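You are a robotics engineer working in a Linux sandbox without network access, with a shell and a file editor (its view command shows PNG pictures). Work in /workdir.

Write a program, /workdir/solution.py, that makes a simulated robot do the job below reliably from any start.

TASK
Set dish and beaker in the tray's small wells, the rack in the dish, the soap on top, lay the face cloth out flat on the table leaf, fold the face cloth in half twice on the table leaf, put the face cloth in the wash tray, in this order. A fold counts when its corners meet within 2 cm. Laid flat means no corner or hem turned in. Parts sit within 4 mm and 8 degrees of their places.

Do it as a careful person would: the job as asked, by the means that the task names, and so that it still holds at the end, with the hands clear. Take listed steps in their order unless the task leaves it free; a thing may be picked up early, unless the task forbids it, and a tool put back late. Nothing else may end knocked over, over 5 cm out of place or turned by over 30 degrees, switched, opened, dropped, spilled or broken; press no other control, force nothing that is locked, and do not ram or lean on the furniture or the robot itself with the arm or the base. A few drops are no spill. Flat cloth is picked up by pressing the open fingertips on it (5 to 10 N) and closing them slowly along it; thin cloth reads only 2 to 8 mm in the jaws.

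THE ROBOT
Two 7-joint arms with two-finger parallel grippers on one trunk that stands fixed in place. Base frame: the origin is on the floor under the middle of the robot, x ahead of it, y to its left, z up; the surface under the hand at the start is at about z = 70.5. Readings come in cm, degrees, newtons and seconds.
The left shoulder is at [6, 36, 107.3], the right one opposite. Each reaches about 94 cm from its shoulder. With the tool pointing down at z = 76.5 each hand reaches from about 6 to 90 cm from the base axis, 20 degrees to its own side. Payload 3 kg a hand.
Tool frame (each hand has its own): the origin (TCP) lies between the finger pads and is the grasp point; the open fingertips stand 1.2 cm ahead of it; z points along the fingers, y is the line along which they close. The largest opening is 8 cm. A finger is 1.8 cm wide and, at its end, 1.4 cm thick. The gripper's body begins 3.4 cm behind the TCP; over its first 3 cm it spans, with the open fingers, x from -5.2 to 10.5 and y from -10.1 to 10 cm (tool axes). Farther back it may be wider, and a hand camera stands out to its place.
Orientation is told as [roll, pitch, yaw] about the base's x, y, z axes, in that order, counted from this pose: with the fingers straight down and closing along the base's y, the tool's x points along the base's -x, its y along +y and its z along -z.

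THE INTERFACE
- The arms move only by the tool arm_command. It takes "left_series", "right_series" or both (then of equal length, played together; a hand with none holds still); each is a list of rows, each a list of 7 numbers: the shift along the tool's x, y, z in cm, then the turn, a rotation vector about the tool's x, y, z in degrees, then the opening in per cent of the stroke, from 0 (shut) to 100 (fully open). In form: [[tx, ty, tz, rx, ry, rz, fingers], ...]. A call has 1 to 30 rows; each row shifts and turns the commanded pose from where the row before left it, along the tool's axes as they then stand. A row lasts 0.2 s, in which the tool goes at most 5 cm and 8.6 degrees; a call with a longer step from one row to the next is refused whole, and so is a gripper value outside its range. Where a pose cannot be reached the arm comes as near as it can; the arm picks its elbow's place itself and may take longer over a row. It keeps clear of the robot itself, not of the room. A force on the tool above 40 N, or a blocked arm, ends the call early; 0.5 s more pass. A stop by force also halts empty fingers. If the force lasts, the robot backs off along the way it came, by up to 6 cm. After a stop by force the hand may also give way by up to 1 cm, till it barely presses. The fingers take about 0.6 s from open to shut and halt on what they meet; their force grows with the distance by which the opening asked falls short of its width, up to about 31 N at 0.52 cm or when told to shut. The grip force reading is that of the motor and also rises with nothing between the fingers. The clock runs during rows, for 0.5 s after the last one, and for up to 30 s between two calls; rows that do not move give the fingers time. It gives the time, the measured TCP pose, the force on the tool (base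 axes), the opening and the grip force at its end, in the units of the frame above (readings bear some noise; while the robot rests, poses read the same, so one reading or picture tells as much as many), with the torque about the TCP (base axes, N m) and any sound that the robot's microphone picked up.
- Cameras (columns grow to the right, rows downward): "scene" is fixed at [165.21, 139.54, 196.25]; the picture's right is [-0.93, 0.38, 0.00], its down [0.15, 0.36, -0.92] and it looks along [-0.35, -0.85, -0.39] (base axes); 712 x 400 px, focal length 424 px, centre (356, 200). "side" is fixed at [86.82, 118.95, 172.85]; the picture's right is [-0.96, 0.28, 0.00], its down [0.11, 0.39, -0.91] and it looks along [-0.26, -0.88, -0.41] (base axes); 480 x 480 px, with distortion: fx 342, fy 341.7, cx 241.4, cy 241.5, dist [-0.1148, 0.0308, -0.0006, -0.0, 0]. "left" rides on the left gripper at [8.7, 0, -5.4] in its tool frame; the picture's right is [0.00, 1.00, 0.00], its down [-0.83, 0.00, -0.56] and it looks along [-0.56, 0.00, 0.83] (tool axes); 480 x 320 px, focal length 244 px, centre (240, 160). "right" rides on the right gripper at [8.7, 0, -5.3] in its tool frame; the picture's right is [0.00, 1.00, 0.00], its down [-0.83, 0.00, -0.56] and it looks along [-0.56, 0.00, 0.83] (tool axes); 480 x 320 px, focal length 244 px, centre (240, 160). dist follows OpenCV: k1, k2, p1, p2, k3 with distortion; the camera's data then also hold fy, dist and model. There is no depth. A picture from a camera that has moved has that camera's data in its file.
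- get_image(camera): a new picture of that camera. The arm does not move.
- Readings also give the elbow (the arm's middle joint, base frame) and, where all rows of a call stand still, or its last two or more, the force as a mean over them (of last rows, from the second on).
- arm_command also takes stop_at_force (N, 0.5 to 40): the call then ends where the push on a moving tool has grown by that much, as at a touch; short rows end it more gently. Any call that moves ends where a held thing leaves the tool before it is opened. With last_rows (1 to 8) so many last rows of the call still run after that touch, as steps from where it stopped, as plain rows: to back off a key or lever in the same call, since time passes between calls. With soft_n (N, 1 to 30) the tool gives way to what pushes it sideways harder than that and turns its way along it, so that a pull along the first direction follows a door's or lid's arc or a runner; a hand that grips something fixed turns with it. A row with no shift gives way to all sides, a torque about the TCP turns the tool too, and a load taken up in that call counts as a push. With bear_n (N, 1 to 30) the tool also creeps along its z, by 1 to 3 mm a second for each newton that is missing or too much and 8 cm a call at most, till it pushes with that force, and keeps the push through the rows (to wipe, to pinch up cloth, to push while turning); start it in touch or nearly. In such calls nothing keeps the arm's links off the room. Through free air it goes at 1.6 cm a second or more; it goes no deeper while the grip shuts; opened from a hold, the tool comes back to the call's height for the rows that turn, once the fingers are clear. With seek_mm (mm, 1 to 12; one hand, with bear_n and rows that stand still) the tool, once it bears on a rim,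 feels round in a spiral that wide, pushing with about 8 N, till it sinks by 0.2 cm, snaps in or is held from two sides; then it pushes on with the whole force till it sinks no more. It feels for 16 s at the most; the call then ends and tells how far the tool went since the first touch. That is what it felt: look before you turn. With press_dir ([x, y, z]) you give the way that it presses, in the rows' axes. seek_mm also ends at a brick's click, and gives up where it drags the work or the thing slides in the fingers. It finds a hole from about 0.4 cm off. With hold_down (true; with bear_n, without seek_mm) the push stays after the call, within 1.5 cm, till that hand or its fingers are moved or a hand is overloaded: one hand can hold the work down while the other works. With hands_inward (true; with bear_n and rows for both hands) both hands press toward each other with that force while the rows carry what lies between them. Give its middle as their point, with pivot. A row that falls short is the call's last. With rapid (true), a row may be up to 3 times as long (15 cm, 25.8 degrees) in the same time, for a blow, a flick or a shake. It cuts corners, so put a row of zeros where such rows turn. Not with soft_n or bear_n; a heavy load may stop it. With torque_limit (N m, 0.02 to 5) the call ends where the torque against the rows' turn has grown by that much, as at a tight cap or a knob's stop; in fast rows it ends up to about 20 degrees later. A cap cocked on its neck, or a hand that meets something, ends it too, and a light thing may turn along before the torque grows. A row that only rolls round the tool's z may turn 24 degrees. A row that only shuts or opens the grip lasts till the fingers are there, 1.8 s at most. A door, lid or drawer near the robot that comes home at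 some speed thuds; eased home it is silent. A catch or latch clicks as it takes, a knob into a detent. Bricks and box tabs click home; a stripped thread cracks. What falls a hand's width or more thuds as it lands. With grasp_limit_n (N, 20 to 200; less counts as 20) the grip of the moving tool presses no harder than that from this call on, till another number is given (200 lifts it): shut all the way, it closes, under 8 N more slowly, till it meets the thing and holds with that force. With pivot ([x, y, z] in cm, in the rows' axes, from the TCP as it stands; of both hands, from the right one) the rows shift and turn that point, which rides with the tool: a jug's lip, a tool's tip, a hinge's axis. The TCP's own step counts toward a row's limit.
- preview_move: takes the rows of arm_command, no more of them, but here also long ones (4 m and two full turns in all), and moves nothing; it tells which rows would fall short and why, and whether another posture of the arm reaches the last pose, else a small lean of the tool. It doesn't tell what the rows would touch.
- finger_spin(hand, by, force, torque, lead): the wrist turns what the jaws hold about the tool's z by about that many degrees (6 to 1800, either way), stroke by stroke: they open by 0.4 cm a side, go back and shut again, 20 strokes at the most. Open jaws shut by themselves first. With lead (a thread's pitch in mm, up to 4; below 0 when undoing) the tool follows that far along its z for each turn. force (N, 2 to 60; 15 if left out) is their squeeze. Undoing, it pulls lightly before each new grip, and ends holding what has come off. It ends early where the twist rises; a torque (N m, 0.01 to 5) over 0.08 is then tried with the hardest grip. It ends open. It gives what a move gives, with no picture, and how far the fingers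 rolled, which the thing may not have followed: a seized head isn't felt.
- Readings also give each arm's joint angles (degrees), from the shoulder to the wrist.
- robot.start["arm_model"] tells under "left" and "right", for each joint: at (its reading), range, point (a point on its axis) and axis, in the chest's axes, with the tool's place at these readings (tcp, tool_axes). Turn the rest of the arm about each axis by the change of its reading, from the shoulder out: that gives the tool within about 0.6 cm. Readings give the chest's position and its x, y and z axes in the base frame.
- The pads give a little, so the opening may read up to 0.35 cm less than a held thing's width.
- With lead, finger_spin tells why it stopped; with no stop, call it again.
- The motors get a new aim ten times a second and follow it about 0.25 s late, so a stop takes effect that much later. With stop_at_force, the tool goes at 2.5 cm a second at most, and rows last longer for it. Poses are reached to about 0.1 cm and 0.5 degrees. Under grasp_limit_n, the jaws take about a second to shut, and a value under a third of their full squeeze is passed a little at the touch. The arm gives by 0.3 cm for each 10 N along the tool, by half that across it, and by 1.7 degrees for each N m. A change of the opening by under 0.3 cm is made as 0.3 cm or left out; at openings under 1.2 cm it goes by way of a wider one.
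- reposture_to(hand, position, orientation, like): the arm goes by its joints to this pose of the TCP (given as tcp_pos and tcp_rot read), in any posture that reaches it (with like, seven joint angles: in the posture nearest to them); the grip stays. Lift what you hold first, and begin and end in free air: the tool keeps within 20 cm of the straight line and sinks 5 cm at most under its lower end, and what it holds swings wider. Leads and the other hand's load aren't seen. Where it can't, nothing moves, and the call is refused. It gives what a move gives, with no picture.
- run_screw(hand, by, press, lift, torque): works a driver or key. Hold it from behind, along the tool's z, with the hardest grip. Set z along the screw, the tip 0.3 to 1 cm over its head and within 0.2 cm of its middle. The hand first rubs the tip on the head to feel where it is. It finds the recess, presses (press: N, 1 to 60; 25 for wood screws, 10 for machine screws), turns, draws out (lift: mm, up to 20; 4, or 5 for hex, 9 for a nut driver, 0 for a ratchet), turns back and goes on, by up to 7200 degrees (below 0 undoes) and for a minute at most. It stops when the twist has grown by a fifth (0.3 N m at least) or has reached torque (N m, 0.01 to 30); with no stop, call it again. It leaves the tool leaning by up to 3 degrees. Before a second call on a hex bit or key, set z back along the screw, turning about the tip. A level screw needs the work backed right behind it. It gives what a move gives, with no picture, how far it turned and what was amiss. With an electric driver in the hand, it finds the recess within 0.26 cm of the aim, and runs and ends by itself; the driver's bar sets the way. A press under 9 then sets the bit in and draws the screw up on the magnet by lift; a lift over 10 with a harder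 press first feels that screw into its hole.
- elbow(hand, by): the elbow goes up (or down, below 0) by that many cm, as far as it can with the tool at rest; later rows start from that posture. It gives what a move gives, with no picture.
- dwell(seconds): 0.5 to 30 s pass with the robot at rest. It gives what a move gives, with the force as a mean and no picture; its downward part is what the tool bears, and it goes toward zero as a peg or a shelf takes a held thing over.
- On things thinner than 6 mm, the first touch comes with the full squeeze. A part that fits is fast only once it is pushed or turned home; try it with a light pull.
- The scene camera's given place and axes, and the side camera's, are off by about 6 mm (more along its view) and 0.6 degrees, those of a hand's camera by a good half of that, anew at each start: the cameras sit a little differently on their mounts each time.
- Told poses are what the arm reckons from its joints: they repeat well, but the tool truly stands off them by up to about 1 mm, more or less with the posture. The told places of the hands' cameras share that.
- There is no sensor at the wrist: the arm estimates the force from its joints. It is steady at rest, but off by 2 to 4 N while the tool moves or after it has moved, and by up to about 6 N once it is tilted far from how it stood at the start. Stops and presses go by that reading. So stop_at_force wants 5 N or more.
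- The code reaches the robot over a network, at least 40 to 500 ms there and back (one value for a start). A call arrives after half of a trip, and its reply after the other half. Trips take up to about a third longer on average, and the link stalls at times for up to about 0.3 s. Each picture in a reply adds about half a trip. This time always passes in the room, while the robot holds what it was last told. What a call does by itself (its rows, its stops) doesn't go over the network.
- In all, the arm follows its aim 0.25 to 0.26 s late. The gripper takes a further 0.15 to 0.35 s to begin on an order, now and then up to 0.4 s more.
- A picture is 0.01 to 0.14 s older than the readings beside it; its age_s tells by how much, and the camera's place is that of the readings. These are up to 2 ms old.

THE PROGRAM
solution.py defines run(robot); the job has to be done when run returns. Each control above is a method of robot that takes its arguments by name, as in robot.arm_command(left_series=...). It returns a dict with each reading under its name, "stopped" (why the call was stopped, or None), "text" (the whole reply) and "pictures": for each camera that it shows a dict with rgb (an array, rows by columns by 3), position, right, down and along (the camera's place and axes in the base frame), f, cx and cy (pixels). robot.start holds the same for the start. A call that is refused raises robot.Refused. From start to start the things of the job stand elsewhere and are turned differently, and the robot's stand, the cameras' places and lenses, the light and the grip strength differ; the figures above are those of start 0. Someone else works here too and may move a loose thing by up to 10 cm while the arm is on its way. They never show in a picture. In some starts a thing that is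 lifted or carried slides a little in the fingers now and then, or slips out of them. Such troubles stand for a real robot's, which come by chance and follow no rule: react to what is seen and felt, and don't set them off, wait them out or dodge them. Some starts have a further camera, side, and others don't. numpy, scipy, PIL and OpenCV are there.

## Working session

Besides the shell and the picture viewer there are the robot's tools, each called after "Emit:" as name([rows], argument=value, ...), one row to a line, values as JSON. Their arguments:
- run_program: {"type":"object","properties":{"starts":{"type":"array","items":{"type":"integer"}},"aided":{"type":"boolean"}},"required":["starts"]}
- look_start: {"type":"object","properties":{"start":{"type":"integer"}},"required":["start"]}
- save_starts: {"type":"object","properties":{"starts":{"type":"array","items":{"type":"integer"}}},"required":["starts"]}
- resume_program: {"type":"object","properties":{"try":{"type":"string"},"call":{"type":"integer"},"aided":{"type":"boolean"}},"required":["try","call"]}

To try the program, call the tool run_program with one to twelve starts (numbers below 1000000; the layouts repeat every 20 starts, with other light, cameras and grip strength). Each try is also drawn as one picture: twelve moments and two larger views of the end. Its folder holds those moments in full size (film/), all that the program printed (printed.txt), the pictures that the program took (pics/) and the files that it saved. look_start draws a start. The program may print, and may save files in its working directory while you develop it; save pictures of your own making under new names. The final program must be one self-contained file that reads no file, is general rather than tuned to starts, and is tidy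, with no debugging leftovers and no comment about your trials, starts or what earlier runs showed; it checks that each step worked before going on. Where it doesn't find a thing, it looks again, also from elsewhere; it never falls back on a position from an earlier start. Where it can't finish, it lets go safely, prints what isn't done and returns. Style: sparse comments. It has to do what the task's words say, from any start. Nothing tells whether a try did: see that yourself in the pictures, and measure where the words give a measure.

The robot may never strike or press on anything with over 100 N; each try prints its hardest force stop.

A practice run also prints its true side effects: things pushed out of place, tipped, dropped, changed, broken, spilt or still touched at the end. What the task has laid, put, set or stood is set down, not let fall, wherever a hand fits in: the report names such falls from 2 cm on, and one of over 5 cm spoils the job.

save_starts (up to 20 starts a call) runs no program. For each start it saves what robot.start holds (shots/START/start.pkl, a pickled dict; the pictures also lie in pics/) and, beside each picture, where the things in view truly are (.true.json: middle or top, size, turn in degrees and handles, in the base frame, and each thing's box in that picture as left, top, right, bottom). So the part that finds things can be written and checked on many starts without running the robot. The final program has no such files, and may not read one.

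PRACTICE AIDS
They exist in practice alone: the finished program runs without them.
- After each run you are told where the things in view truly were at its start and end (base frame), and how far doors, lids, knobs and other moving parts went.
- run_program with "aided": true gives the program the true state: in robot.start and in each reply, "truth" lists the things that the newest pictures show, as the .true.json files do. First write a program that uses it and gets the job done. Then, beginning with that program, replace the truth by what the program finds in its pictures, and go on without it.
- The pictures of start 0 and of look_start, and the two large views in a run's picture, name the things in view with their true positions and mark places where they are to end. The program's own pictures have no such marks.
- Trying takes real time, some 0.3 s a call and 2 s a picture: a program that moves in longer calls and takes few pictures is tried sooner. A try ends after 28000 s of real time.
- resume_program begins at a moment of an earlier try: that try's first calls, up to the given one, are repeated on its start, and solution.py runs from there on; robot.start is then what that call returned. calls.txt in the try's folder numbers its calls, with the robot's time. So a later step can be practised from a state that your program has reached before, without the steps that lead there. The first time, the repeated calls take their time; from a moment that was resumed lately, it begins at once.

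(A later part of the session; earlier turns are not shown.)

```bash
cd /workdir && cat src/30_parts.py
```

```text
# ---------------------------------------------------------------- the small parts

# A seat's spot in the tray, its floor and rim over the table, and the thing that forms it.
Seat = namedtuple("Seat", "spot floor rim socket")
SEATS = {
    DISH: Seat((10.4, 4.04), 0.6, 2.0, OBLONG_WELL),
    BEAKER: Seat((10.4, -5.7), 0.6, 2.0, ROUND_WELL),
    RACK: Seat((10.4, 4.04), 1.8, 3.0, DISH),
    SOAP: Seat((10.4, 4.04), 3.4, 3.4, DISH),
}
# Height of the TCP over a part's underside when it is gripped.
GRIP_HEIGHT = {DISH: 2.15, BEAKER: 5.7, RACK: 1.7, SOAP: 1.55}
WELL_FLOOR = TABLE + 0.6
LARGE_WELL = (-4.0, 0.0)
LEVELS = (TABLE, WELL_FLOOR + 0.3, TABLE + 2.0, TABLE + 3.2)
BODY_HEIGHT = 3.4
BODY_PLAN = ((-5.2, -10.1), (10.5, 10.1))


def box_distance(points, low, high):
    """Distance of points from a box in the plane; below 0 inside it."""
    beyond = np.maximum(np.array(low) - points[..., :2], points[..., :2] - np.array(high))
    return np.linalg.norm(np.maximum(beyond, 0), axis=-1) + np.minimum(beyond.max(axis=-1), 0)


def route(start, goal, toll):
    """The cheapest smooth way between two points of the plane, given a toll for each spot."""
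    count = max(2, int(dist(start, goal) / 1.5))
    aside = np.arange(-20, 20.1, 0.5)
    spots = np.linspace(start, goal, count + 1)[:, None] + aside[:, None] * across(unit(goal - start))
    steps = np.hypot(dist(start, goal) / count, aside[:, None] - aside)
    steps[steps > 4.5] = 1e6
    cost, choices = np.where(aside == 0, 0, 1e6), []
    for tolls in toll(spots[1:]):
        options = cost + steps * (1 + tolls[:, None])
        choices.append(options.argmin(axis=1))
        cost = options.min(axis=1)
    lanes = [len(aside) // 2]
    for choice in reversed(choices):
        lanes.insert(0, choice[lanes[0]])
    way = spots[np.arange(count + 1), lanes]
    way[1:-1] = (way[:-2] + 2 * way[1:-1] + way[2:]) / 4
    return way


class Parts:
    """Finds the tray and the small parts, and puts each part in its seat."""

    def __init__(self, arms):
        self.arms = arms
        self.poses = {}
        self.seated = []
        self.cloth = np.zeros((0, 2))
        self.leaf_x = None

    @property
    def tray(self):
        return self.poses[TRAY]

    def seat_pose(self, shape, height=None):
        seat = SEATS[shape]
        return Pose(self.tray.point([*seat.spot, seat.floor if height is None else height]),
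                    self.tray.yaw - 90)

    # ---- finding

    def find_tray(self):
        """Find the tray, and calibrate the left camera on it."""
        arms = self.arms
        for spot in ((57, 18), (52, 32), (62, 0), (50, -15)):
            views = [arms.inspect("left", at(spot, TABLE), 49)]
            tray = detect(views, TRAY, np.subtract(spot, 22), np.add(spot, 26), within=3)
            if tray is None:
                continue
            views += [arms.inspect("left", tray.foot + (ahead, 0, 0), distance, yaw, pitch)
                      for ahead, distance, yaw, pitch in ((4, 30, 0, 20), (0, 30, -90, 20), (2, 34, -170, 5))]
            tray = fit([(view, TRAY) for view in views], {TRAY: Pose(tray.foot, wrap(tray.yaw, 180))},
                       mounts=[arms.cameras["left"].mount], reaches=(10, 5, 3, 2))[TRAY]
            if support(views, TRAY, tray)[0] > 0.6:
                self.poses[TRAY] = tray
                return
        raise Failed("the tray was not found")

    def follow_tray(self):
        """Find the tray anew if it is no longer where it was."""
        view = self.arms.inspect("left", self.tray.foot, 34)
        if support([view], TRAY, self.tray, 3)[0] < 0.4:
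            self.find_tray()

    def survey(self):
        """Find the parts, and calibrate the right camera on them."""
        arms = self.arms
        self.find_tray()
        self.leaf_x = self.tray.foot[0] + 1
        middle = self.tray.foot + (6, -28, 0)
        views = [arms.inspect("left", middle, 32, -90, 13), arms.inspect("left", middle, 40)]
        for shape in SEATS:
            pose = detect(views, shape, middle - (20, 32, 0), middle + (16, 20, 0))
            if pose is not None:
                self.poses[shape] = pose
        grid = Grid(middle - (35, 35, 0), middle + (15, 30, 0), 1.0)
        green, seen = grid.merge(views, TABLE + 2, lambda v: v.colour("green"))
        self.cloth = grid.xy[ndimage.binary_erosion((green > 0.4) & (seen > 0.5), iterations=2)]
        found = {shape: pose for shape, pose in self.poses.items() if shape is not TRAY}
        if len(found) > 1:
            middle = at(np.mean([pose.foot for pose in found.values()], axis=0), TABLE)
            views += [arms.inspect("right", middle, 36), arms.inspect("right", middle, 30, 90, 13)]
            self.poses.update(fit(list(product(views, found)), found,
                                  mounts=[arms.cameras["right"].mount], reaches=(9, 5, 3, 2)))

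    def find(self, shape):
        """Look for a part, first where it was last seen, then along the leaf."""
        spots = [(self.poses.pop(shape).foot, 28)] if shape in self.poses else []
        spots += [(self.tray.foot + (4, y, 0), 38) for y in (-22, 0, -46, -70)]
        taken = [self.poses[other].foot for other in self.seated if other.colour == shape.colour]
        for spot, distance in spots:
            hand = "left" if spot[1] > -8 else "right"
            views = [self.arms.inspect(hand, at(spot, TABLE), distance, yaw, pitch)
                     for yaw, pitch in ((0, NADIR_PITCH), (-70 * SIDE[hand], 13))]
            pose = detect(views, shape, spot - 0.55 * distance, spot + 0.55 * distance, LEVELS, taken=taken)
            if pose is not None:
                self.poses[shape] = self.settled(views, shape, pose)
                return
        raise Failed(f"the {shape.name} was not found")

    def settled(self, views, shape, pose):
        """The pose put level on a known floor, if it is near enough to one."""
        floor = min((TABLE, WELL_FLOOR, TABLE + TRAY.height), key=lambda z: abs(z - pose.foot[2]))
        if box_distance((pose.foot - self.tray.foot) @ self.tray.axes, (-14.5, -10.5), (14.5, 10.5)) > 0:
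            floor = TABLE
        if pose.tilt > 12 or abs(floor - pose.foot[2]) > 0.5:
            return pose
        return fit([(view, shape) for view in views], {shape: Pose(at(pose.foot, floor), pose.yaw)})[shape]

    # ---- gripping

    def clearance(self, shape, position, axes):
        """Least distance between the other things and the gripper, opened for this part."""
        least = 20.0
        for other, pose in self.poses.items():
            plan = outline(other)[0]
            points = (pose.point(np.c_[plan, np.full(len(plan), other.height)]) - position) @ axes
            rise = -points[:, 2].min()
            if other is shape or rise < -TIP:
                continue
            span = shape.width / 2 + 2.2 + max(rise, 0)
            low, high = BODY_PLAN if rise > BODY_HEIGHT - 0.4 else ((-1, -span), (1, span))
            least = min(least, box_distance(points, low, high).min())
        return least

    def grasp(self, hand, shape, pose):
        """The best tool pose for gripping a part, how far it is out of reach, and its clearance."""
        position = pose.point([0, 0, GRIP_HEIGHT[shape]])
        options = []
        for yaw in range(0, 360, 15) if shape is BEAKER else (0, 180):
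            axes = pose.axes @ tool_axes(yaw)
            reach = max(strain(hand, position + rise * UP, axes) for rise in (0, 8))
            room = self.clearance(shape, position, axes)
            detour = abs(twist(hand, position, axes) + 90 * SIDE[hand]) / 100
            cost = 20 * max(reach, 0) + 10 * max(0.3 - room, 0) - min(room, 2) + detour
            options.append((cost, (position, axes), reach, room))
        return min(options, key=lambda option: option[0])[1:]

    def holds(self, hand, shape):
        return abs(self.arms.gap(hand) - shape.width + 0.1) < 0.45

    def pick(self, hand, shape):
        """Grip a part where it lies. False if it isn't there or isn't held."""
        arms, pose = self.arms, self.poses[shape]
        position, axes = self.grasp(hand, shape, pose)[0]
        arms.opening[hand] = STROKE
        over = shape.height - GRIP_HEIGHT[shape]
        arms.go(hand, (position - (over + 7) * axes[:, 2], axes))
        for _ in range(2):
            view = arms.look(hand)
            pose = fit([(view, shape)], {shape: pose}, reaches=(12, 6, 3))[shape]
            if support([view], shape, pose, 3)[0] < 0.45:
                return False
            self.poses[shape] = pose
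            position = pose.point([0, 0, GRIP_HEIGHT[shape]])
            if shape is not BEAKER:
                axes = pose.axes @ tool_axes(0 if axes[:, 1] @ pose.axes[:, 1] > 0 else 180)
            arms.opening[hand] = shape.width + 1.2
            if not arms.move({hand: [(position - (over + 3) * axes[:, 2], axes)]}, speed=2):
                return False
        if any(arms.move({hand: [(position, axes)]}, speed=0.5, ease=0, stop_at_force=limit)
               or arms.pose(hand)[0][2] < position[2] + 0.35 for limit in (7, 8)):
            arms.grip({hand: 0}, rows=4)
            if self.holds(hand, shape):
                return True
        self.release(hand, shape)
        return False

    def release(self, hand, shape):
        arms = self.arms
        arms.grip({hand: shape.width + 1.0})
        position, axes = arms.pose(hand)
        arms.move({hand: [(position + 3.5 * UP, axes)]}, speed=1.5)
        arms.opening[hand] = STROKE
        arms.shift({hand: (shape.height - GRIP_HEIGHT[shape] + 4) * UP})

    def in_hand(self, hand, shape, below):
        """The pose of a part held level, `below` the TCP."""
        position, axes = self.arms.pose(hand)
        return Pose(position - below * UP, heading(axes[:, 1]) - 90)

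    def carry(self, hand, shape, goal):
        """Take a held part low over the table, round the beaker and the cloth, to above a pose."""
        arms = self.arms
        position, axes = arms.pose(hand)
        height = max(goal.foot[2] + 1 + GRIP_HEIGHT[shape], TABLE + 3.1 + GRIP_HEIGHT[shape],
                     WELL_FLOOR + BEAKER.height + 0.7 - BODY_HEIGHT, position[2] + 1.5)

        def toll(spots):
            cost = np.maximum(abs(spots[..., 0] - self.leaf_x) - 12, 0)
            if shape is not BEAKER and BEAKER in self.poses:
                cost += 3 * np.maximum(11 - np.linalg.norm(spots - self.poses[BEAKER].foot[:2], axis=-1), 0)
            if len(self.cloth):
                gap = np.linalg.norm(spots[..., None, :] - self.cloth[::3], axis=-1).min(axis=-1)
                cost += 0.5 * np.maximum(5 - gap, 0)
            return cost

        way = route(position[:2], goal.foot[:2], toll)
        start, end = (at(position, height), axes), (at(goal.foot, height), tool_axes(goal.yaw))
        shares = np.clip(np.linspace(0, 1.3, len(way)), 0, 1)
        path = [(at(xy, height), blend(hand, start, end, share)[1]) for xy, share in zip(way, shares)]
        for leg, speed in (([start], 1.5), (path, 3.0)):
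            arrived = arms.move({hand: leg}, speed=speed)
            if not (arrived and self.holds(hand, shape)):
                self.put_down(hand, shape)
                return False
            self.poses[shape] = self.in_hand(hand, shape, GRIP_HEIGHT[shape])
        return True

    def put_down(self, hand, shape):
        """Set down what is still held, wherever the hand is, and let go."""
        here = self.in_hand(hand, shape, GRIP_HEIGHT[shape])
        if self.holds(hand, shape):
            self.arms.lower(hand, TABLE + GRIP_HEIGHT[shape] - 0.1)
        else:
            here.foot = (2 * here.foot + self.poses[shape].foot) / 3
        self.poses[shape] = here
        self.release(hand, shape)

    # ---- placing

    def free_spot(self, hand, shape):
        """A pose on the leaf where a part can wait, with room for the left hand to take it."""
        options = []
        for x, y, yaw in product(range(-6, 14, 2), range(-56, -16, 2), (-90, -45, 0, 45)):
            pose = Pose(self.tray.foot + (x, y, 0), float(yaw))
            position, axes = pose.point([0, 0, GRIP_HEIGHT[shape]]), tool_axes(yaw)
            reach = max(strain(h, position + 8 * UP, axes) for h in {hand, "left"})
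            gaps = [dist(pose.foot, p.foot) - 5 for other, p in self.poses.items() if other is not shape]
            gaps += [np.linalg.norm(self.cloth - pose.foot[:2], axis=1).min(initial=20) - 2]
            cost = 5 * max(reach + 2, 0) + 2 * max(6 - min(gaps), 0) + abs(yaw) / 90
            options.append((cost + dist(pose.foot, self.poses[shape].foot) / 20, pose, position, axes))
        options.sort(key=lambda option: option[0])
        return min(options[:40], key=lambda option:
                   option[0] + 10 * max(1 - self.clearance(shape, *option[2:]), 0))[1]

    def shift_part(self, hand, shape, goal):
        """Move a part to a waiting place."""
        if self.pick(hand, shape) and self.carry(hand, shape, goal):
            self.arms.lower(hand, goal.foot[2] + GRIP_HEIGHT[shape] - 0.05, speed=0.4)
            self.release(hand, shape)
            self.poses[shape] = goal
        else:
            self.find(shape)

    def socket(self, view, shape):
        """The well or dish that takes a part, as seen; None if the tray is no longer there."""
        tray = fit([(view, TRAY)], {TRAY: self.tray}, spread=(0.1, 0.1, 1, 1, 1, 0.03), reaches=(9, 5, 3))[TRAY]
        if support([view], TRAY, tray, 2.5)[0] < 0.4:
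            return None
        self.poses[TRAY] = tray
        socket, expected = SEATS[shape].socket, self.seat_pose(shape, WELL_FLOOR - TABLE)
        seen = fit([(view, socket)], {socket: expected},
                   spread=(0.1, 0.1, 1, 1, 1, 0.3), reaches=(8, 4, 3))[socket]
        tray.foot += seen.foot - expected.foot
        return seen

    def misfit(self, shape, below):
        """From one picture: the held part's depth under the TCP, and its shift and turn to its seat.

        None if the part isn't seen square in the fingers, or the seat isn't seen.
        """
        view = self.arms.look("left")
        look = shape._replace(colour="cool", glossy=False) if shape.glossy else shape
        guess = self.in_hand("left", shape, below)
        for slack in (0.3, 0.02):
            held = fit([(view, look)], {look: guess}, free=(0, 1, 2, 5),
                       spread=(1, 0.03, slack, 1, 1, 0.5), reaches=(22, 10, 5, 3))[look]
            if abs(held.foot[2] - guess.foot[2]) > 0.2:
                break
        seat = self.socket(view.without(shape, held), shape)
        if seat is None or support([view], look, held, 2)[0] < 0.25:
            return None
        return (below + guess.foot[2] - held.foot[2], at(seat.foot - held.foot, 0),
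                0 if shape is BEAKER else wrap(seat.yaw - held.yaw, 180))

    def insert(self, shape):
        """Line the held part up by sight and lower it into its seat. False if it won't go in."""
        arms, seat, below = self.arms, SEATS[shape], GRIP_HEIGHT[shape]
        rim = TABLE + seat.rim
        for _ in range(6):
            position, axes = arms.pose("left")
            arms.move({"left": [(at(position, rim + below + 1), axes)]}, speed=1, settle=1)
            misfit = self.misfit(shape, below) if self.holds("left", shape) else None
            if misfit is None:
                return False
            below, shift, spin = misfit
            position, axes = arms.pose("left")
            arms.move({"left": [(position + shift, turn(UP, spin) @ axes)]}, speed=1, ease=0)
            if np.linalg.norm(shift) > 0.4:
                continue
            end = max(TABLE + seat.floor + below - 0.05, rim + TIP + 0.05)
            if arms.lower("left", end, speed=0.25) < (0.8 if shape is SOAP else 0.5 * (rim + below - end)):
                return True
        return False

    def sits(self, shape):
        """Whether the part is seen in its seat, from where the left hand stands."""
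        view, seat = self.arms.look("left"), self.seat_pose(shape)
        # Only the top of the rack shows over the dish's rim.
        sunk = 1.2 if shape is RACK else 0.0
        look = shape._replace(height=shape.height - sunk)
        pose = fit([(view, look)], {look: Pose(seat.foot + sunk * UP, seat.axes)}, reaches=(9, 5, 3))[look]
        self.poses[shape] = Pose(pose.foot - sunk * UP, pose.axes)
        if shape is SOAP:
            seat = self.socket(view.without(shape, pose), shape) or seat
        square = shape is BEAKER or abs(wrap(pose.yaw - seat.yaw, 180)) < 5
        near = dist(pose.foot, seat.foot) < (0.3 if shape is SOAP else 0.4)
        return support([view], look, pose, 2)[0] > 0.5 and near and square

    def seat(self, shape):
        if shape not in self.poses:
            self.find(shape)
        for _ in range(10):
            _, reach, room = self.grasp("left", shape, self.poses[shape])
            if reach > 0 and self.grasp("right", shape, self.poses[shape])[1] < reach:
                self.shift_part("right", shape, self.free_spot("right", shape))
            elif room < 0.3 and self.beaker_in_way(shape):
                self.shift_part("left", BEAKER, Pose(self.tray.point([-5, 1, WELL_FLOOR - TABLE]), -90.0))
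            elif not (self.pick("left", shape)
                      and self.carry("left", shape, self.seat_pose(shape, SEATS[shape].rim))):
                self.find(shape)
            elif self.insert(shape):
                self.release("left", shape)
                if self.sits(shape):
                    self.seated.append(shape)
                    return
                self.find(shape)
            else:
                if self.holds("left", shape):
                    self.carry("left", shape, Pose(self.tray.point([*LARGE_WELL, 2]), -90.0))
                self.put_down("left", shape)
                self.follow_tray()
                self.find(shape)
        raise Failed(f"the {shape.name} could not be seated")

    def confirm(self, shape):
        """Look again at a seated part, and seat it anew if it has left its place."""
        for _ in range(2):
            seat = self.seat_pose(shape)
            self.arms.opening["left"] = STROKE
            self.arms.go("left", (seat.point([0, 0, shape.height + 7.5]), tool_axes(seat.yaw)))
            if self.sits(shape):
                return
            self.find_tray()
        self.seated.remove(shape)
        self.find(shape)
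        self.seat(shape)

    def beaker_in_way(self, shape):
        return (shape is DISH and BEAKER in self.poses and self.poses[BEAKER].foot[2] < TABLE + 0.3
                and dist(self.poses[BEAKER].foot, self.poses[DISH].foot) < 18)
```

Emit:
run_program(starts=[40,41,42,43,45,46,47,48,49,50,51,52], aided=true)

```text
start 40: the program ran to its end; ended at 657 s after 299 calls; force stops 0; side effects: none; picture: runs/045_start40/film.png
truly, at the start (base frame, cm): soap dish middle [74.4, 4.2, 71.7], turned -24.0 degrees; soap rack middle [69.2, -13.2, 71.3], turned 6.0 degrees; bar of soap middle [65.1, 5.9, 71.6], turned -90.0 degrees; beaker middle [71.6, 15.9, 74.5], turned -96.0 degrees; face cloth middle [51.2, 6.8, 72.8], its own corners [[47.7, 18.6, 70.8], [44.6, 8.2, 70.8], [53.2, -7.0, 70.8], [50.4, 17.5, 72.0]], 26% lying open; table leaf top [60.5, -14.5, 70.5], turned -90.0 degrees; wash tray top [55.5, 31.5, 71.1], turned -90.0 degrees; wash tray middle [59.5, 31.5, 71.5], turned -90.0 degrees; cotton wipe middle [89.0, -18.3, 70.7], its own corners [[84.9, -23.3, 70.6], [91.4, -24.0, 70.8], [93.0, -13.3, 70.6], [86.5, -12.6, 70.7]], 100% lying open; cotton wipe middle [92.6, -30.3, 72.6], its own corners [[93.1, -34.6, 72.4], [96.3, -28.8, 72.4], [96.4, -28.5, 72.6], [93.2, -34.3, 72.7]], 57% lying open; cotton wipe middle [92.2, -30.1, 72.1], its own corners [[91.7, -25.9, 72.1], [88.5, -31.7, 72.0], [88.4, -31.9, 72.2], [91.6, -26.1, 72.4]], 57% lying open; cotton wipe middle [92.5, -30.4, 71.5], its own corners [[93.1, -34.6, 71.4], [96.2, -28.8, 71.3], [96.3, -28.6, 71.6], [93.2, -34.4, 71.6]], 57% lying open; cotton wipe middle [92.2, -30.2, 71.0], its own corners [[91.7, -26.0, 70.9], [88.5, -31.8, 70.8], [88.4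, -32.0, 71.1], [91.6, -26.2, 71.1]], 57% lying open
truly, at the end (base frame, cm): soap dish middle [69.9, 35.5, 72.3], turned -90.0 degrees; soap rack middle [69.9, 35.5, 73.1], turned -90.0 degrees; bar of soap middle [70.0, 35.5, 75.0], turned -91.0 degrees; beaker middle [69.9, 25.7, 75.1], turned -101.0 degrees; face cloth middle [71.0, -3.5, 71.7], its own corners [[70.9, 14.3, 70.9], [66.5, -6.0, 70.8], [63.5, -13.9, 71.5], [59.7, -11.5, 71.8]], 41% lying open; table leaf top [60.5, -14.5, 70.5], turned -90.0 degrees; wash tray top [55.5, 31.5, 71.1], turned -90.0 degrees; wash tray middle [59.5, 31.5, 71.5], turned -90.0 degrees
find rack [62.6 11.5 71.6] 119 16
Stopped: dev time cap. Not done: lay the face cloth flat, fold it once, fold it again, put it in the tray.

start 41: the program ran to its end; ended at 331 s after 204 calls; force stops 1, the hardest at 40 N; side effects: none; picture: runs/045_start41/film.png
truly, at the start (base frame, cm): soap dish middle [74.8, 7.8, 71.7], turned -85.0 degrees; soap rack middle [68.0, -8.8, 71.3], turned -35.0 degrees; bar of soap middle [65.7, 5.4, 71.6], turned -103.0 degrees; beaker middle [61.9, 15.4, 74.5], turned -91.0 degrees; face cloth middle [50.7, 6.1, 72.3], its own corners [[44.6, 18.2, 70.8], [43.3, 6.9, 70.9], [57.2, -8.0, 70.8], [52.3, 18.8, 72.1]], 39% lying open; table leaf top [60.5, -14.5, 70.5], turned -90.0 degrees; wash tray top [55.5, 31.5, 71.1], turned -90.0 degrees; wash tray middle [59.5, 31.5, 71.5], turned -90.0 degrees; cotton wipe middle [89.0, -18.3, 70.7], its own corners [[84.9, -23.3, 70.6], [91.4, -24.0, 70.8], [93.0, -13.3, 70.6], [86.5, -12.6, 70.7]], 100% lying open; cotton wipe middle [92.6, -30.3, 72.6], its own corners [[93.1, -34.6, 72.4], [96.3, -28.8, 72.4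], [96.4, -28.5, 72.6], [93.2, -34.3, 72.7]], 57% lying open; cotton wipe middle [92.2, -30.1, 72.1], its own corners [[91.7, -25.9, 72.1], [88.5, -31.7, 72.0], [88.4, -31.9, 72.2], [91.6, -26.1, 72.4]], 57% lying open; cotton wipe middle [92.5, -30.4, 71.5], its own corners [[93.1, -34.6, 71.4], [96.2, -28.8, 71.3], [96.3, -28.6, 71.6], [93.2, -34.4, 71.6]], 57% lying open; cotton wipe middle [92.2, -30.2, 71.0], its own corners [[91.7, -26.0, 70.9], [88.5, -31.8, 70.8], [88.4, -32.0, 71.1], [91.6, -26.2, 71.1]], 57% lying open
truly, at the end (base frame, cm): soap dish middle [69.9, 35.5, 72.3], turned -90.0 degrees; soap rack middle [69.9, 35.5, 73.1], turned 90.0 degrees; bar of soap middle [69.9, 35.6, 75.0], turned -90.0 degrees; beaker middle [69.9, 25.8, 75.1], turned -87.0 degrees; face cloth middle [55.7, 31.7, 72.4], its own corners [[49.2, 25.2, 73.8], [48.8, 24.8, 71.5], [48.7, 24.3, 72.1], [48.8, 24.1, 72.7]], 25% lying open; table leaf top [60.5, -14.5, 70.5], turned -90.0 degrees; wash tray top [55.5, 31.5, 71.1], turned -90.0 degrees; wash tray middle [59.5, 31.5, 71.5], turned -90.0 degrees
done 320.0 1286

start 42: the program ran to its end; ended at 299 s after 182 calls; force stops 0; side effects: none; picture: runs/045_start42/film.png
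truly, at the start (base frame, cm): soap dish middle [59.2, 11.6, 71.7], turned -177.0 degrees; soap rack middle [65.2, -0.9, 71.3], turned 53.0 degrees; bar of soap middle [52.8, -4.4, 71.6], turned 167.0 degrees; beaker middle [55.5, 19.1, 74.5], turned -93.0 degrees; face cloth middle [42.6, 9.3, 72.4], its own corners [[39.5, 19.5, 70.8], [34.9, 9.6, 70.8], [44.5, -4.8, 70.8], [45.0, 20.6, 72.5]], 34% lying open; table leaf top [50.5, -9.5, 70.5], turned -90.0 degrees; wash tray top [45.5, 36.5, 71.1], turned -90.0 degrees; wash tray middle [49.5, 36.5, 71.5], turned -90.0 degrees; cotton wipe middle [79.0, -13.3, 70.7], its own corners [[74.9, -18.3, 70.6], [81.4, -18.9, 70.8], [83.1, -8.2, 70.6], [76.5, -7.6, 70.7]], 100% lying open; cotton wipe middle [82.6, -25.3, 72.6], its own corners [[83.1, -29.5, 72.4], [86.3, -23.8, 72.4], [86.4, -23.5, 72.6], [83.2, -29.3, 72.7]], 57% lying open; cotton wipe middle [82.2, -25.1, 72.1], its own corners [[81.7, -20.9, 72.1], [78.5, -26.6, 72.0], [78.5, -26.9, 72.2], [81.6, -21.1, 72.4]], 57% lying open; cotton wipe middle [82.5, -25.4, 71.5], its own corners [[83.1, -29.6, 71.4], [86.3, -23.8, 71.3], [86.3, -23.6, 71.6], [83.2, -29.4, 71.6]], 57% lying open; cotton wipe middle [82.2, -25.2, 71.0], its own corners [[81.7, -21.0, 70.9], [78.5, -26.8, 70.8], [78.4, -27.0, 71.1], [81.6, -21.2, 71.1]], 57% lying open; small drawer middle [84.2, -26.2, 71.9], turned -119.0 degrees; cotton wipe middle [81.9, -34.8, 73.1], its own corners [[81.9, -39.0, 72.9], [85.7, -33.7, 72.9], [85.9, -33.5, 73.2], [82.1, -38.8, 73.2]], 57% lying open; cotton wipe middle [81.6, -34.6, 72.6], its own corners [[81.6, -30.4, 72.6], [77.8, -35.7, 72.4], [77.6, -36.0, 72.7], [81.5, -30.6, 72.9]], 58% lying open
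truly, at the end (base frame, cm): soap dish middle [60.0, 40.5, 72.3], turned -90.0 degrees; soap rack middle [60.0, 40.5, 73.1], turned 90.0 degrees; bar of soap middle [60.0, 40.5, 75.0], turned 90.0 degrees; beaker middle [59.9, 30.8, 75.1], turned -101.0 degrees; face cloth middle [45.4, 36.8, 72.4], its own corners [[38.6, 30.2, 73.8], [38.6, 29.6, 71.4], [38.3, 29.5, 72.0], [38.6, 28.8, 72.5]], 26% lying open; table leaf top [50.5, -9.5, 70.5], turned -90.0 degrees; wash tray top [45.5, 36.5, 71.1], turned -90.0 degrees; wash tray middle [49.5, 36.5, 71.5], turned -90.0 degrees
done 288.8 1092

start 43: the program ran to its end; ended at 498 s after 260 calls; force stops 0; side effects: none; picture: runs/045_start43/film.png
truly, at the start (base frame, cm): soap dish middle [73.6, 12.7, 71.7], turned -96.0 degrees; soap rack middle [72.3, -0.4, 71.3], turned 49.0 degrees; bar of soap middle [62.0, -13.4, 71.6], turned -15.0 degrees; beaker middle [62.5, 16.0, 74.5], turned -84.0 degrees; face cloth middle [50.9, 0.8, 72.8], its own corners [[46.2, 12.4, 70.8], [44.0, 1.2, 71.0], [53.9, -13.6, 70.8], [46.4, 9.8, 74.9]], 26% lying open; table leaf top [60.5, -14.5, 70.5], turned -90.0 degrees; wash tray top [55.5, 31.5, 71.1], turned -90.0 degrees; wash tray middle [59.5, 31.5, 71.5], turned -90.0 degrees; cotton wipe middle [89.0, -18.3, 70.7], its own corners [[84.9, -23.3, 70.6], [91.4, -24.0, 70.8], [93.0, -13.3, 70.6], [86.5, -12.6, 70.7]], 100% lying open; cotton wipe middle [92.6, -30.3, 72.6], its own corners [[93.1, -34.6, 72.4], [96.3, -28.8, 72.4], [96.4, -28.5, 72.6], [93.2, -34.3, 72.7]], 57% lying open; cotton wipe middle [92.2, -30.1, 72.1], its own corners [[91.7, -25.9, 72.1], [88.5, -31.7, 72.0], [88.4, -31.9, 72.2], [91.6, -26.1, 72.4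]], 57% lying open; cotton wipe middle [92.5, -30.4, 71.5], its own corners [[93.1, -34.6, 71.4], [96.2, -28.8, 71.3], [96.3, -28.6, 71.6], [93.2, -34.4, 71.6]], 57% lying open; cotton wipe middle [92.2, -30.2, 71.0], its own corners [[91.7, -26.0, 70.9], [88.5, -31.8, 70.8], [88.4, -32.0, 71.1], [91.6, -26.2, 71.1]], 57% lying open; cotton wipe middle [91.9, -39.8, 73.1], its own corners [[91.9, -44.1, 72.9], [95.7, -38.7, 72.9], [95.9, -38.5, 73.2], [92.1, -43.9, 73.2]], 57% lying open; cotton wipe middle [91.6, -39.6, 72.6], its own corners [[91.6, -35.4, 72.6], [87.7, -40.7, 72.4], [87.6, -41.0, 72.7], [91.5, -35.6, 72.9]], 58% lying open; cotton wipe middle [87.0, -47.5, 73.1], its own corners [[86.8, -51.7, 72.9], [90.9, -46.5, 72.9], [91.0, -46.3, 73.4], [87.0, -51.5, 73.2]], 58% lying open
truly, at the end (base frame, cm): soap dish middle [69.9, 35.4, 72.3], turned -90.0 degrees; soap rack middle [69.9, 35.4, 73.1], turned -90.0 degrees; bar of soap middle [69.9, 35.6, 75.0], turned -90.0 degrees; beaker middle [69.8, 25.7, 75.1], turned -88.0 degrees; face cloth middle [54.9, 31.5, 72.4], its own corners [[47.0, 26.1, 73.6], [47.1, 25.0, 71.4], [47.6, 24.7, 71.9], [47.7, 23.9, 72.5]], 26% lying open; table leaf top [60.5, -14.5, 70.5], turned -90.0 degrees; wash tray top [55.5, 31.5, 71.1], turned -90.0 degrees; wash tray middle [59.5, 31.5, 71.5], turned -90.0 degrees
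find rack [69.7 -6.6 70.5] 45 0
find rack [69.3 -4.7 70.5] 0 0
find rack [67.4  1.2 70.5] 162 0
done 486.7 1696

start 45: the program ran to its end; ended at 368 s after 211 calls; force stops 0; side effects: none; picture: runs/045_start45/film.png
truly, at the start (base frame, cm): soap dish middle [69.0, 9.4, 71.7], turned -94.0 degrees; soap rack middle [67.4, -9.7, 71.3], turned -87.0 degrees; bar of soap middle [59.8, -10.7, 71.6], turned -98.0 degrees; beaker middle [60.5, 9.2, 74.5], turned -98.0 degrees; face cloth middle [47.4, -3.1, 72.5], its own corners [[42.3, 8.6, 70.8], [39.1, -3.6, 71.0], [51.5, -17.1, 70.8], [49.4, 6.2, 71.6]], 34% lying open; table leaf top [55.5, -19.5, 70.5], turned -90.0 degrees; wash tray top [50.5, 26.5, 71.1], turned -90.0 degrees; wash tray middle [54.5, 26.5, 71.5], turned -90.0 degrees
truly, at the end (base frame, cm): soap dish middle [64.9, 30.6, 72.3], turned -90.0 degrees; soap rack middle [64.9, 30.5, 73.1], turned -90.0 degrees; bar of soap middle [65.0, 30.6, 75.0], turned -90.0 degrees; beaker middle [64.9, 20.7, 75.1], turned -99.0 degrees; face cloth middle [50.3, 26.7, 72.4], its own corners [[43.2, 20.4, 73.7], [42.2, 20.4, 71.4], [43.5, 19.3, 72.0], [43.3, 19.1, 72.6]], 26% lying open; table leaf top [55.5, -19.5, 70.5], turned -90.0 degrees; wash tray top [50.5, 26.5, 71.1], turned -90.0 degrees; wash tray middle [54.5, 26.5, 71.5], turned -90.0 degrees
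done 358.5 1439

start 46: the program ran to its end; ended at 318 s after 199 calls; force stops 0; side effects: none; picture: runs/045_start46/film.png
truly, at the start (base frame, cm): soap dish middle [73.8, 13.3, 71.7], turned 90.0 degrees; soap rack middle [63.4, -8.8, 71.3], turned 149.0 degrees; bar of soap middle [65.9, 11.4, 71.6], turned -69.0 degrees; beaker middle [60.2, 21.6, 74.5], turned -88.0 degrees; face cloth middle [52.6, 9.3, 72.4], its own corners [[49.5, 19.5, 70.8], [44.9, 9.6, 70.8], [54.5, -4.8, 70.8], [55.0, 20.6, 72.5]], 34% lying open; table leaf top [60.5, -9.5, 70.5], turned -90.0 degrees; wash tray top [55.5, 36.5, 71.1], turned -90.0 degrees; wash tray middle [59.5, 36.5, 71.5], turned -90.0 degrees; cotton wipe middle [89.0, -13.3, 70.7], its own corners [[84.9, -18.3, 70.6], [91.4, -18.9, 70.8], [93.1, -8.2, 70.6], [86.5, -7.6, 70.7]], 100% lying open; cotton wipe middle [92.6, -25.3, 72.6], its own corners [[93.1, -29.5, 72.4], [96.3, -23.8, 72.4], [96.4, -23.5, 72.6], [93.2, -29.3, 72.7]], 57% lying open; cotton wipe middle [92.2, -25.1, 72.1], its own corners [[91.7, -20.9, 72.1], [88.5, -26.6, 72.0], [88.5, -26.9, 72.2], [91.6, -21.1, 72.4]], 57% lying open; cotton wipe middle [92.5, -25.4, 71.5], its own corners [[93.1, -29.6, 71.4], [96.3, -23.8, 71.3], [96.3, -23.6, 71.6], [93.2, -29.4, 71.6]], 57% lying open; cotton wipe middle [92.2, -25.2, 71.0], its own corners [[91.7, -21.0, 70.9], [88.5, -26.8, 70.8], [88.4, -27.0, 71.1], [91.6, -21.2, 71.1]], 57% lying open; small drawer middle [94.2, -26.2, 71.9], turned -119.0 degrees; cotton wipe middle [91.9, -34.8, 73.1], its own corners [[91.9, -39.0, 72.9], [95.7, -33.7, 72.9], [95.9, -33.5, 73.2], [92.1, -38.8, 73.2]], 57% lying open
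truly, at the end (base frame, cm): soap dish middle [69.9, 40.6, 72.3], turned 90.0 degrees; soap rack middle [70.0, 40.5, 73.1], turned 90.0 degrees; bar of soap middle [70.0, 40.7, 75.0], turned -90.0 degrees; beaker middle [69.9, 30.8, 75.1], turned -87.0 degrees; face cloth middle [55.3, 37.2, 72.4], its own corners [[48.5, 30.8, 73.8], [48.6, 30.0, 71.4], [48.1, 30.0, 72.0], [48.5, 29.5, 72.6]], 25% lying open; table leaf top [60.5, -9.5, 70.5], turned -90.0 degrees; wash tray top [55.5, 36.5, 71.1], turned -90.0 degrees; wash tray middle [59.5, 36.5, 71.5], turned -90.0 degrees
find dish [72.5 21.9 71.4] 91 14
done 307.1 1145

start 47: the program ran to its end; ended at 362 s after 195 calls; force stops 0; side effects: none; picture: runs/045_start47/film.png
truly, at the start (base frame, cm): soap dish middle [74.1, 12.9, 71.7], turned -83.0 degrees; soap rack middle [68.9, -9.9, 71.3], turned 80.0 degrees; bar of soap middle [66.0, 1.8, 71.6], turned -69.0 degrees; beaker middle [64.3, 11.8, 74.5], turned -82.0 degrees; face cloth middle [52.6, 4.3, 72.4], its own corners [[49.5, 14.5, 70.8], [44.9, 4.6, 70.8], [54.5, -9.8, 70.8], [55.0, 15.6, 72.5]], 34% lying open; table leaf top [60.5, -14.5, 70.5], turned -90.0 degrees; wash tray top [55.5, 31.5, 71.1], turned -90.0 degrees; wash tray middle [59.5, 31.5, 71.5], turned -90.0 degrees; cotton wipe middle [89.0, -18.3, 70.7], its own corners [[84.9, -23.3, 70.6], [91.4, -24.0, 70.8], [93.0, -13.3, 70.6], [86.5, -12.6, 70.7]], 100% lying open; cotton wipe middle [92.6, -30.3, 72.6], its own corners [[93.1, -34.6, 72.4], [96.3, -28.8, 72.4], [96.4, -28.5, 72.6], [93.2, -34.3, 72.7]], 57% lying open; cotton wipe middle [92.2, -30.1, 72.1], its own corners [[91.7, -25.9, 72.1], [88.5, -31.7, 72.0], [88.4, -31.9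, 72.2], [91.6, -26.1, 72.4]], 57% lying open; cotton wipe middle [92.5, -30.4, 71.5], its own corners [[93.1, -34.6, 71.4], [96.2, -28.8, 71.3], [96.3, -28.6, 71.6], [93.2, -34.4, 71.6]], 57% lying open; cotton wipe middle [92.2, -30.2, 71.0], its own corners [[91.7, -26.0, 70.9], [88.5, -31.8, 70.8], [88.4, -32.0, 71.1], [91.6, -26.2, 71.1]], 57% lying open; cotton wipe middle [87.0, -47.5, 73.1], its own corners [[86.8, -51.7, 72.9], [90.9, -46.5, 72.9], [91.0, -46.3, 73.4], [87.0, -51.5, 73.2]], 58% lying open; cotton wipe middle [91.9, -39.8, 73.1], its own corners [[91.9, -44.1, 72.9], [95.7, -38.7, 72.9], [95.9, -38.5, 73.2], [92.1, -43.9, 73.2]], 57% lying open; cotton wipe middle [86.7, -47.3, 72.6], its own corners [[86.8, -43.1, 72.5], [82.7, -48.2, 72.5], [82.6, -48.5, 72.8], [86.7, -43.3, 72.8]], 58% lying open
truly, at the end (base frame, cm): soap dish middle [69.9, 35.5, 72.3], turned -90.0 degrees; soap rack middle [69.9, 35.5, 73.1], turned 90.0 degrees; bar of soap middle [69.9, 35.6, 75.0], turned -90.0 degrees; beaker middle [69.9, 25.7, 75.1], turned -75.0 degrees; face cloth middle [55.4, 32.7, 72.4], its own corners [[48.5, 26.3, 73.9], [48.5, 25.6, 71.4], [48.1, 25.6, 72.0], [48.7, 24.9, 72.5]], 25% lying open; table leaf top [60.5, -14.5, 70.5], turned -90.0 degrees; wash tray top [55.5, 31.5, 71.1], turned -90.0 degrees; wash tray middle [59.5, 31.5, 71.5], turned -90.0 degrees
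done 348.1 1259

start 48: the program ran to its end; ended at 640 s after 343 calls; force stops 0; side effects: none; picture: runs/045_start48/film.png
truly, at the start (base frame, cm): soap dish middle [72.7, -0.2, 71.7], turned -91.0 degrees; soap rack middle [71.3, -20.7, 71.3], turned 31.0 degrees; bar of soap middle [64.5, -8.9, 71.6], turned -95.0 degrees; beaker middle [64.8, 5.9, 74.5], turned -94.0 degrees; face cloth middle [49.4, -3.6, 72.9], its own corners [[46.4, 7.7, 70.8], [42.6, -2.7, 71.0], [52.3, -17.3, 70.8], [44.3, 3.3, 74.5]], 25% lying open; table leaf top [60.5, -24.5, 70.5], turned -90.0 degrees; wash tray top [55.5, 21.5, 71.1], turned -90.0 degrees; wash tray middle [59.5, 21.5, 71.5], turned -90.0 degrees
truly, at the end (base frame, cm): soap dish middle [69.9, 25.4, 72.3], turned -90.0 degrees; soap rack middle [69.8, 25.4, 73.1], turned -90.0 degrees; bar of soap middle [69.8, 25.5, 75.0], turned -90.0 degrees; beaker middle [69.9, 15.7, 75.1], turned -88.0 degrees; face cloth middle [51.8, -21.1, 71.8], its own corners [[44.1, -27.2, 70.8], [44.0, -27.9, 71.7], [45.6, -29.6, 71.2], [45.9, -28.0, 72.7]], 27% lying open; table leaf top [60.5, -24.5, 70.5], turned -90.0 degrees; wash tray top [55.5, 21.5, 71.1], turned -90.0 degrees
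Stopped: dev time cap. Not done: fold it again, put it in the tray.

start 49: the program ran to its end; ended at 379 s after 197 calls; force stops 0; side effects: none; picture: runs/045_start49/film.png
truly, at the start (base frame, cm): soap dish middle [74.5, 3.1, 71.7], turned -87.0 degrees; soap rack middle [71.1, -10.3, 71.3], turned -92.0 degrees; bar of soap middle [64.7, -27.7, 71.6], turned 164.0 degrees; beaker middle [65.5, -0.6, 74.5], turned -108.0 degrees; face cloth middle [52.0, -9.5, 72.3], its own corners [[46.8, 2.7, 70.8], [44.0, -9.1, 70.9], [53.6, -23.3, 70.8], [56.1, 2.4, 70.9]], 36% lying open; table leaf top [60.5, -24.5, 70.5], turned -90.0 degrees; wash tray top [55.5, 21.5, 71.1], turned -90.0 degrees; wash tray middle [59.5, 21.5, 71.5], turned -90.0 degrees
truly, at the end (base frame, cm): soap dish middle [69.8, 25.5, 72.3], turned -90.0 degrees; soap rack middle [69.8, 25.5, 73.1], turned 90.0 degrees; bar of soap middle [69.7, 25.6, 75.0], turned 90.0 degrees; beaker middle [69.8, 15.7, 75.1], turned -115.0 degrees; face cloth middle [55.5, 21.8, 72.4], its own corners [[48.6, 15.2, 73.7], [48.6, 14.5, 71.4], [48.3, 14.4, 72.0], [48.8, 13.9, 72.5]], 25% lying open; table leaf top [60.5, -24.5, 70.5], turned -90.0 degrees; wash tray top [55.5, 21.5, 71.1], turned -90.0 degrees
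done 366.7 1294

start 50: the program ran to its end; ended at 494 s after 243 calls; force stops 2, the hardest at 46 N; side effects: none; picture: runs/045_start50/film.png
truly, at the start (base frame, cm): soap dish middle [59.3, 7.7, 71.7], turned -97.0 degrees; soap rack middle [50.9, 6.6, 71.3], turned -71.0 degrees; bar of soap middle [50.3, -4.7, 71.6], turned -112.0 degrees; beaker middle [48.8, -14.1, 74.5], turned 90.0 degrees; face cloth middle [36.6, 1.0, 72.6], its own corners [[31.8, 13.5, 70.8], [29.0, 1.4, 71.0], [37.9, -11.0, 70.8], [36.8, 12.7, 72.7]], 32% lying open; table leaf top [45.5, -19.5, 70.5], turned -90.0 degrees; wash tray top [40.5, 26.5, 71.1], turned -90.0 degrees; wash tray middle [44.5, 26.5, 71.5], turned -90.0 degrees; cotton wipe middle [74.0, -23.3, 70.7], its own corners [[69.9, -28.3, 70.6], [76.4, -29.0, 70.8], [78.0, -18.3, 70.6], [71.5, -17.6, 70.7]], 100% lying open; cotton wipe middle [77.6, -35.3, 72.6], its own corners [[78.0, -39.6, 72.4], [81.3, -33.8, 72.4], [81.4, -33.5, 72.6], [78.2, -39.3, 72.7]], 57% lying open; cotton wipe middle [77.2, -35.1, 72.1], its own corners [[76.7, -30.9, 72.1], [73.5, -36.7, 72.0], [73.4, -36.9, 72.2], [76.6, -31.1, 72.4]], 57% lying open; cotton wipe middle [77.5, -35.4, 71.5], its own corners [[78.1, -39.6, 71.4], [81.2, -33.8, 71.3], [81.3, -33.6, 71.6], [78.2, -39.4, 71.6]], 57% lying open; cotton wipe middle [77.2, -35.2, 71.0], its own corners [[76.7, -31.0, 70.9], [73.5, -36.8, 70.8], [73.4, -37.0, 71.1], [76.6, -31.2, 71.1]], 57% lying open; small drawer middle [79.2, -36.2, 71.9], turned -119.0 degrees; cotton wipe middle [76.9, -44.8, 73.1], its own corners [[76.9, -49.1, 72.9], [80.7, -43.7, 72.9], [80.9, -43.5, 73.2], [77.1, -48.9, 73.2]], 57% lying open; cotton wipe middle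 [82.4, -38.1, 73.2], its own corners [[83.0, -42.3, 73.4], [86.1, -36.5, 73.0], [86.2, -36.2, 73.3], [83.1, -42.1, 73.6]], 58% lying open
truly, at the end (base frame, cm): soap dish middle [55.1, 30.6, 72.3], turned -90.0 degrees; soap rack middle [55.1, 30.6, 73.1], turned -90.0 degrees; bar of soap middle [55.1, 30.6, 75.0], turned -90.0 degrees; beaker middle [55.1, 20.8, 75.1], turned 83.0 degrees; face cloth middle [40.4, 27.2, 72.4], its own corners [[33.5, 20.1, 73.6], [33.1, 20.8, 71.4], [33.2, 20.7, 72.0], [33.5, 19.1, 72.3]], 26% lying open; table leaf top [45.5, -19.5, 70.5], turned -90.0 degrees; wash tray top [40.7, 26.6, 71.1], turned -90.0 degrees; wash tray middle [44.7, 26.6, 71.5], turned -90.0 degrees; cotton wipe middle [72.0, -52.5, 73.1], its own corners [[71.8, -56.7, 72.9], [75.9, -51.5, 72.9], [76.0, -51.3, 73.4], [72.0, -56.5, 73.2]], 58% lying open; cotton wipe middle [71.7, -52.3, 72.6], its own corners [[71.8, -48.1, 72.5], [67.7, -53.2, 72.5], [67.6, -53.5, 72.8], [71.7, -48.3, 72.8]], 58% lying open; cotton wipe middle [72.0, -52.5, 72.0], its own corners [[71.8, -56.8, 71.8], [75.9, -51.6, 71.8], [76.0, -51.4, 72.1], [72.0, -56.5, 72.1]], 58% lying open; cotton wipe middle [71.6, -52.4, 71.5], its own corners [[71.7, -48.2, 71.4], [67.7, -53.4, 71.3], [67.5, -53.6, 71.6], [71.5, -48.4, 71.7]], 58% lying open; cotton wipe middle [71.9, -52.6, 71.0], its own corners [[71.8, -56.8, 70.8], [75.8, -51.6, 70.8], [76.0, -51.4, 71.1], [71.9, -56.6, 71.1]], 58% lying open; small drawer middle [73.4, -53.7, 71.9], turned -128.0 degrees
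find soap [50.6 -4.7 70.5] 68 0
find soap [50.2 -4.6 70.5] 67 0
done 482.3 1820

start 51: the program ran to its end; ended at 147 s after 92 calls; force stops 0; side effects: none; picture: runs/045_start51/film.png
truly, at the start (base frame, cm): soap dish middle [64.5, -1.3, 71.7], turned -90.0 degrees; soap rack middle [60.9, -14.7, 71.3], turned 82.0 degrees; bar of soap middle [53.6, -23.8, 71.6], turned 100.0 degrees; beaker middle [57.1, -5.5, 74.5], turned 86.0 degrees; face cloth middle [42.6, -10.7, 72.4], its own corners [[39.5, -0.5, 70.8], [34.9, -10.4, 70.8], [44.5, -24.8, 70.8], [45.0, 0.6, 72.5]], 34% lying open; table leaf top [50.5, -29.5, 70.5], turned -90.0 degrees; wash tray top [45.5, 16.5, 71.1], turned -90.0 degrees; wash tray middle [49.5, 16.5, 71.5], turned -90.0 degrees; cotton wipe middle [79.0, -33.3, 70.7], its own corners [[74.9, -38.3, 70.6], [81.4, -39.0, 70.8], [83.0, -28.3, 70.6], [76.5, -27.6, 70.7]], 100% lying open; cotton wipe middle [82.6, -45.3, 72.6], its own corners [[83.0, -49.6, 72.4], [86.3, -43.8, 72.4], [86.4, -43.5, 72.6], [83.2, -49.3, 72.7]], 57% lying open; cotton wipe middle [82.2, -45.1, 72.1], its own corners [[81.7, -40.9, 72.1], [78.5, -46.7, 72.0], [78.4, -46.9, 72.2], [81.6, -41.1, 72.4]], 57% lying open; cotton wipe middle [82.5, -45.4, 71.5], its own corners [[83.1, -49.6, 71.4], [86.2, -43.8, 71.3], [86.3, -43.6, 71.6], [83.2, -49.4, 71.6]], 57% lying open; cotton wipe middle [82.2, -45.2, 71.0], its own corners [[81.7, -41.0, 70.9], [78.5, -46.8, 70.8], [78.4, -47.0, 71.1], [81.6, -41.2, 71.1]], 57% lying open; cotton wipe middle [81.9, -54.8, 73.1], its own corners [[81.9, -59.1, 72.9], [85.7, -53.7, 72.9], [85.9, -53.5, 73.2], [82.1, -58.9, 73.2]], 57% lying open; cotton wipe middle [81.6, -54.6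, 72.6], its own corners [[81.6, -50.4, 72.6], [77.7, -55.7, 72.4], [77.6, -56.0, 72.7], [81.5, -50.6, 72.9]], 58% lying open; small drawer middle [84.2, -46.2, 71.9], turned -119.0 degrees
truly, at the end (base frame, cm): soap dish middle [59.7, 20.5, 73.0], turned -90.0 degrees; soap rack middle [60.9, -14.7, 71.3], turned 82.0 degrees; bar of soap middle [53.6, -23.8, 71.6], turned 100.0 degrees; beaker middle [44.4, 14.7, 73.8], turned -178.0 degrees; face cloth middle [42.6, -10.7, 72.4], its own corners [[39.5, -0.5, 70.8], [34.9, -10.4, 70.8], [44.5, -24.8, 70.8], [45.0, 0.6, 72.5]], 34% lying open; table leaf top [50.5, -29.5, 70.5], turned -90.0 degrees; wash tray top [45.3, 17.3, 71.1], turned -91.0 degrees
find dish [56.9 -1.1 70.5] 89 0
Stopped: the beaker was not found. Not done: seat the beaker, seat the rack, seat the soap, lay the face cloth flat, fold it once, fold it again, put it in the tray.

start 52: the program ran to its end; ended at 342 s after 196 calls; force stops 0; side effects: none; picture: runs/045_start52/film.png
truly, at the start (base frame, cm): soap dish middle [69.7, 15.2, 71.7], turned 97.0 degrees; soap rack middle [54.2, -9.8, 71.3], turned 21.0 degrees; bar of soap middle [59.2, 11.3, 71.6], turned -90.0 degrees; beaker middle [58.2, 20.2, 74.5], turned -99.0 degrees; face cloth middle [47.0, 12.6, 72.5], its own corners [[42.6, 24.5, 70.8], [39.2, 12.7, 71.0], [49.7, -1.9, 70.8], [47.7, 22.9, 71.1]], 34% lying open; table leaf top [55.5, -9.5, 70.5], turned -90.0 degrees; wash tray top [50.5, 36.5, 71.1], turned -90.0 degrees; wash tray middle [54.5, 36.5, 71.5], turned -90.0 degrees; cotton wipe middle [84.0, -13.3, 70.7], its own corners [[79.9, -18.3, 70.6], [86.4, -18.9, 70.8], [88.1, -8.2, 70.6], [81.5, -7.6, 70.7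]], 100% lying open; cotton wipe middle [87.6, -25.3, 72.6], its own corners [[88.1, -29.5, 72.4], [91.3, -23.8, 72.4], [91.4, -23.5, 72.6], [88.2, -29.3, 72.7]], 57% lying open; cotton wipe middle [87.2, -25.1, 72.1], its own corners [[86.7, -20.9, 72.1], [83.5, -26.6, 72.0], [83.5, -26.9, 72.2], [86.6, -21.1, 72.4]], 57% lying open; cotton wipe middle [87.5, -25.4, 71.5], its own corners [[88.1, -29.6, 71.4], [91.3, -23.8, 71.3], [91.3, -23.6, 71.6], [88.2, -29.4, 71.6]], 57% lying open; cotton wipe middle [87.2, -25.2, 71.0], its own corners [[86.7, -21.0, 70.9], [83.5, -26.8, 70.8], [83.4, -27.0, 71.1], [86.6, -21.2, 71.1]], 57% lying open; cotton wipe middle [86.9, -34.8, 73.1], its own corners [[86.9, -39.0, 72.9], [90.7, -33.7, 72.9], [90.9, -33.5, 73.2], [87.1, -38.8, 73.2]], 57% lying open; cotton wipe middle [86.6, -34.6, 72.6], its own corners [[86.6, -30.4, 72.6], [82.8, -35.7, 72.4], [82.6, -36.0, 72.7], [86.5, -30.6, 72.9]], 58% lying open; small drawer middle [89.2, -26.2, 71.9], turned -119.0 degrees
truly, at the end (base frame, cm): soap dish middle [64.9, 40.5, 72.3], turned 90.0 degrees; soap rack middle [64.9, 40.4, 73.1], turned 90.0 degrees; bar of soap middle [65.0, 40.5, 75.0], turned -90.0 degrees; beaker middle [64.9, 30.7, 75.1], turned -99.0 degrees; face cloth middle [50.6, 36.4, 72.4], its own corners [[44.1, 30.0, 74.0], [43.8, 29.1, 71.4], [43.5, 29.1, 72.1], [43.9, 28.6, 72.7]], 25% lying open; table leaf top [55.5, -9.5, 70.5], turned -90.0 degrees; wash tray top [50.5, 36.5, 71.1], turned -90.0 degrees; wash tray middle [54.5, 36.5, 71.5], turned -90.0 degrees
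done 330.6 1296
```

```bash
cd /workdir && python3 sumr.py 045 2>&1 | cut -c1-900
```

```text
045_start40 /26 P /38 P /53 MISS L /82 L /82 L 0/98 F1 1/51[0.8] F2 /34 /34 P /34 L
045_start41 /39 P /51 MISS L 0/96 F1 1/51[1.3] F2 2/26[1.4] ST 3/25[1.2]
045_start42 /34 P /50 L 0/98 F1 1/51[0.6] F2 2/27[1.4] ST 3/26[1.4]
045_start43 /26 P /45 MISS L /96 L 0/98 F1 1/51[1.3] F2 2/27[2.1] ST 3/26[2.3]
045_start45 /34 P /52 L /96 L 0/98 F1 1/51[2.1] F2 2/27[2.0] ST 3/26[1.7]
045_start46 /34 P /49 L 0/98 F1 1/52[0.8] F2 2/27[1.4] ST 3/25[1.3]
045_start47 /34 P /48 L 0/97 F1 1/51[0.5] F2 2/27[1.5] ST 3/25[1.4]
045_start48 /25 P /41 P /60 L 0/97 F1 1/51[1.2] F2 /27 BR /27 BR /27 /27 SH /35 P /35 L /57 P /57 L /60 P /63 L 0/97 F1 1/51[0.8] F2
045_start49 /36 L 0/98 F1 1/51[0.6] F2 2/27[1.3] ST 3/25[1.3]
045_start50 /32 P /50 L /92 DROP L /51 L 0/99 F1 1/52[0.6] F2 2/27[1.8] ST 3/26[1.7]
045_start51 
045_start52 /36 P /47 P /68 L 0/97 F1 1/52[0.8] F2 2/26[1.4] ST 3/25[1.4]
```

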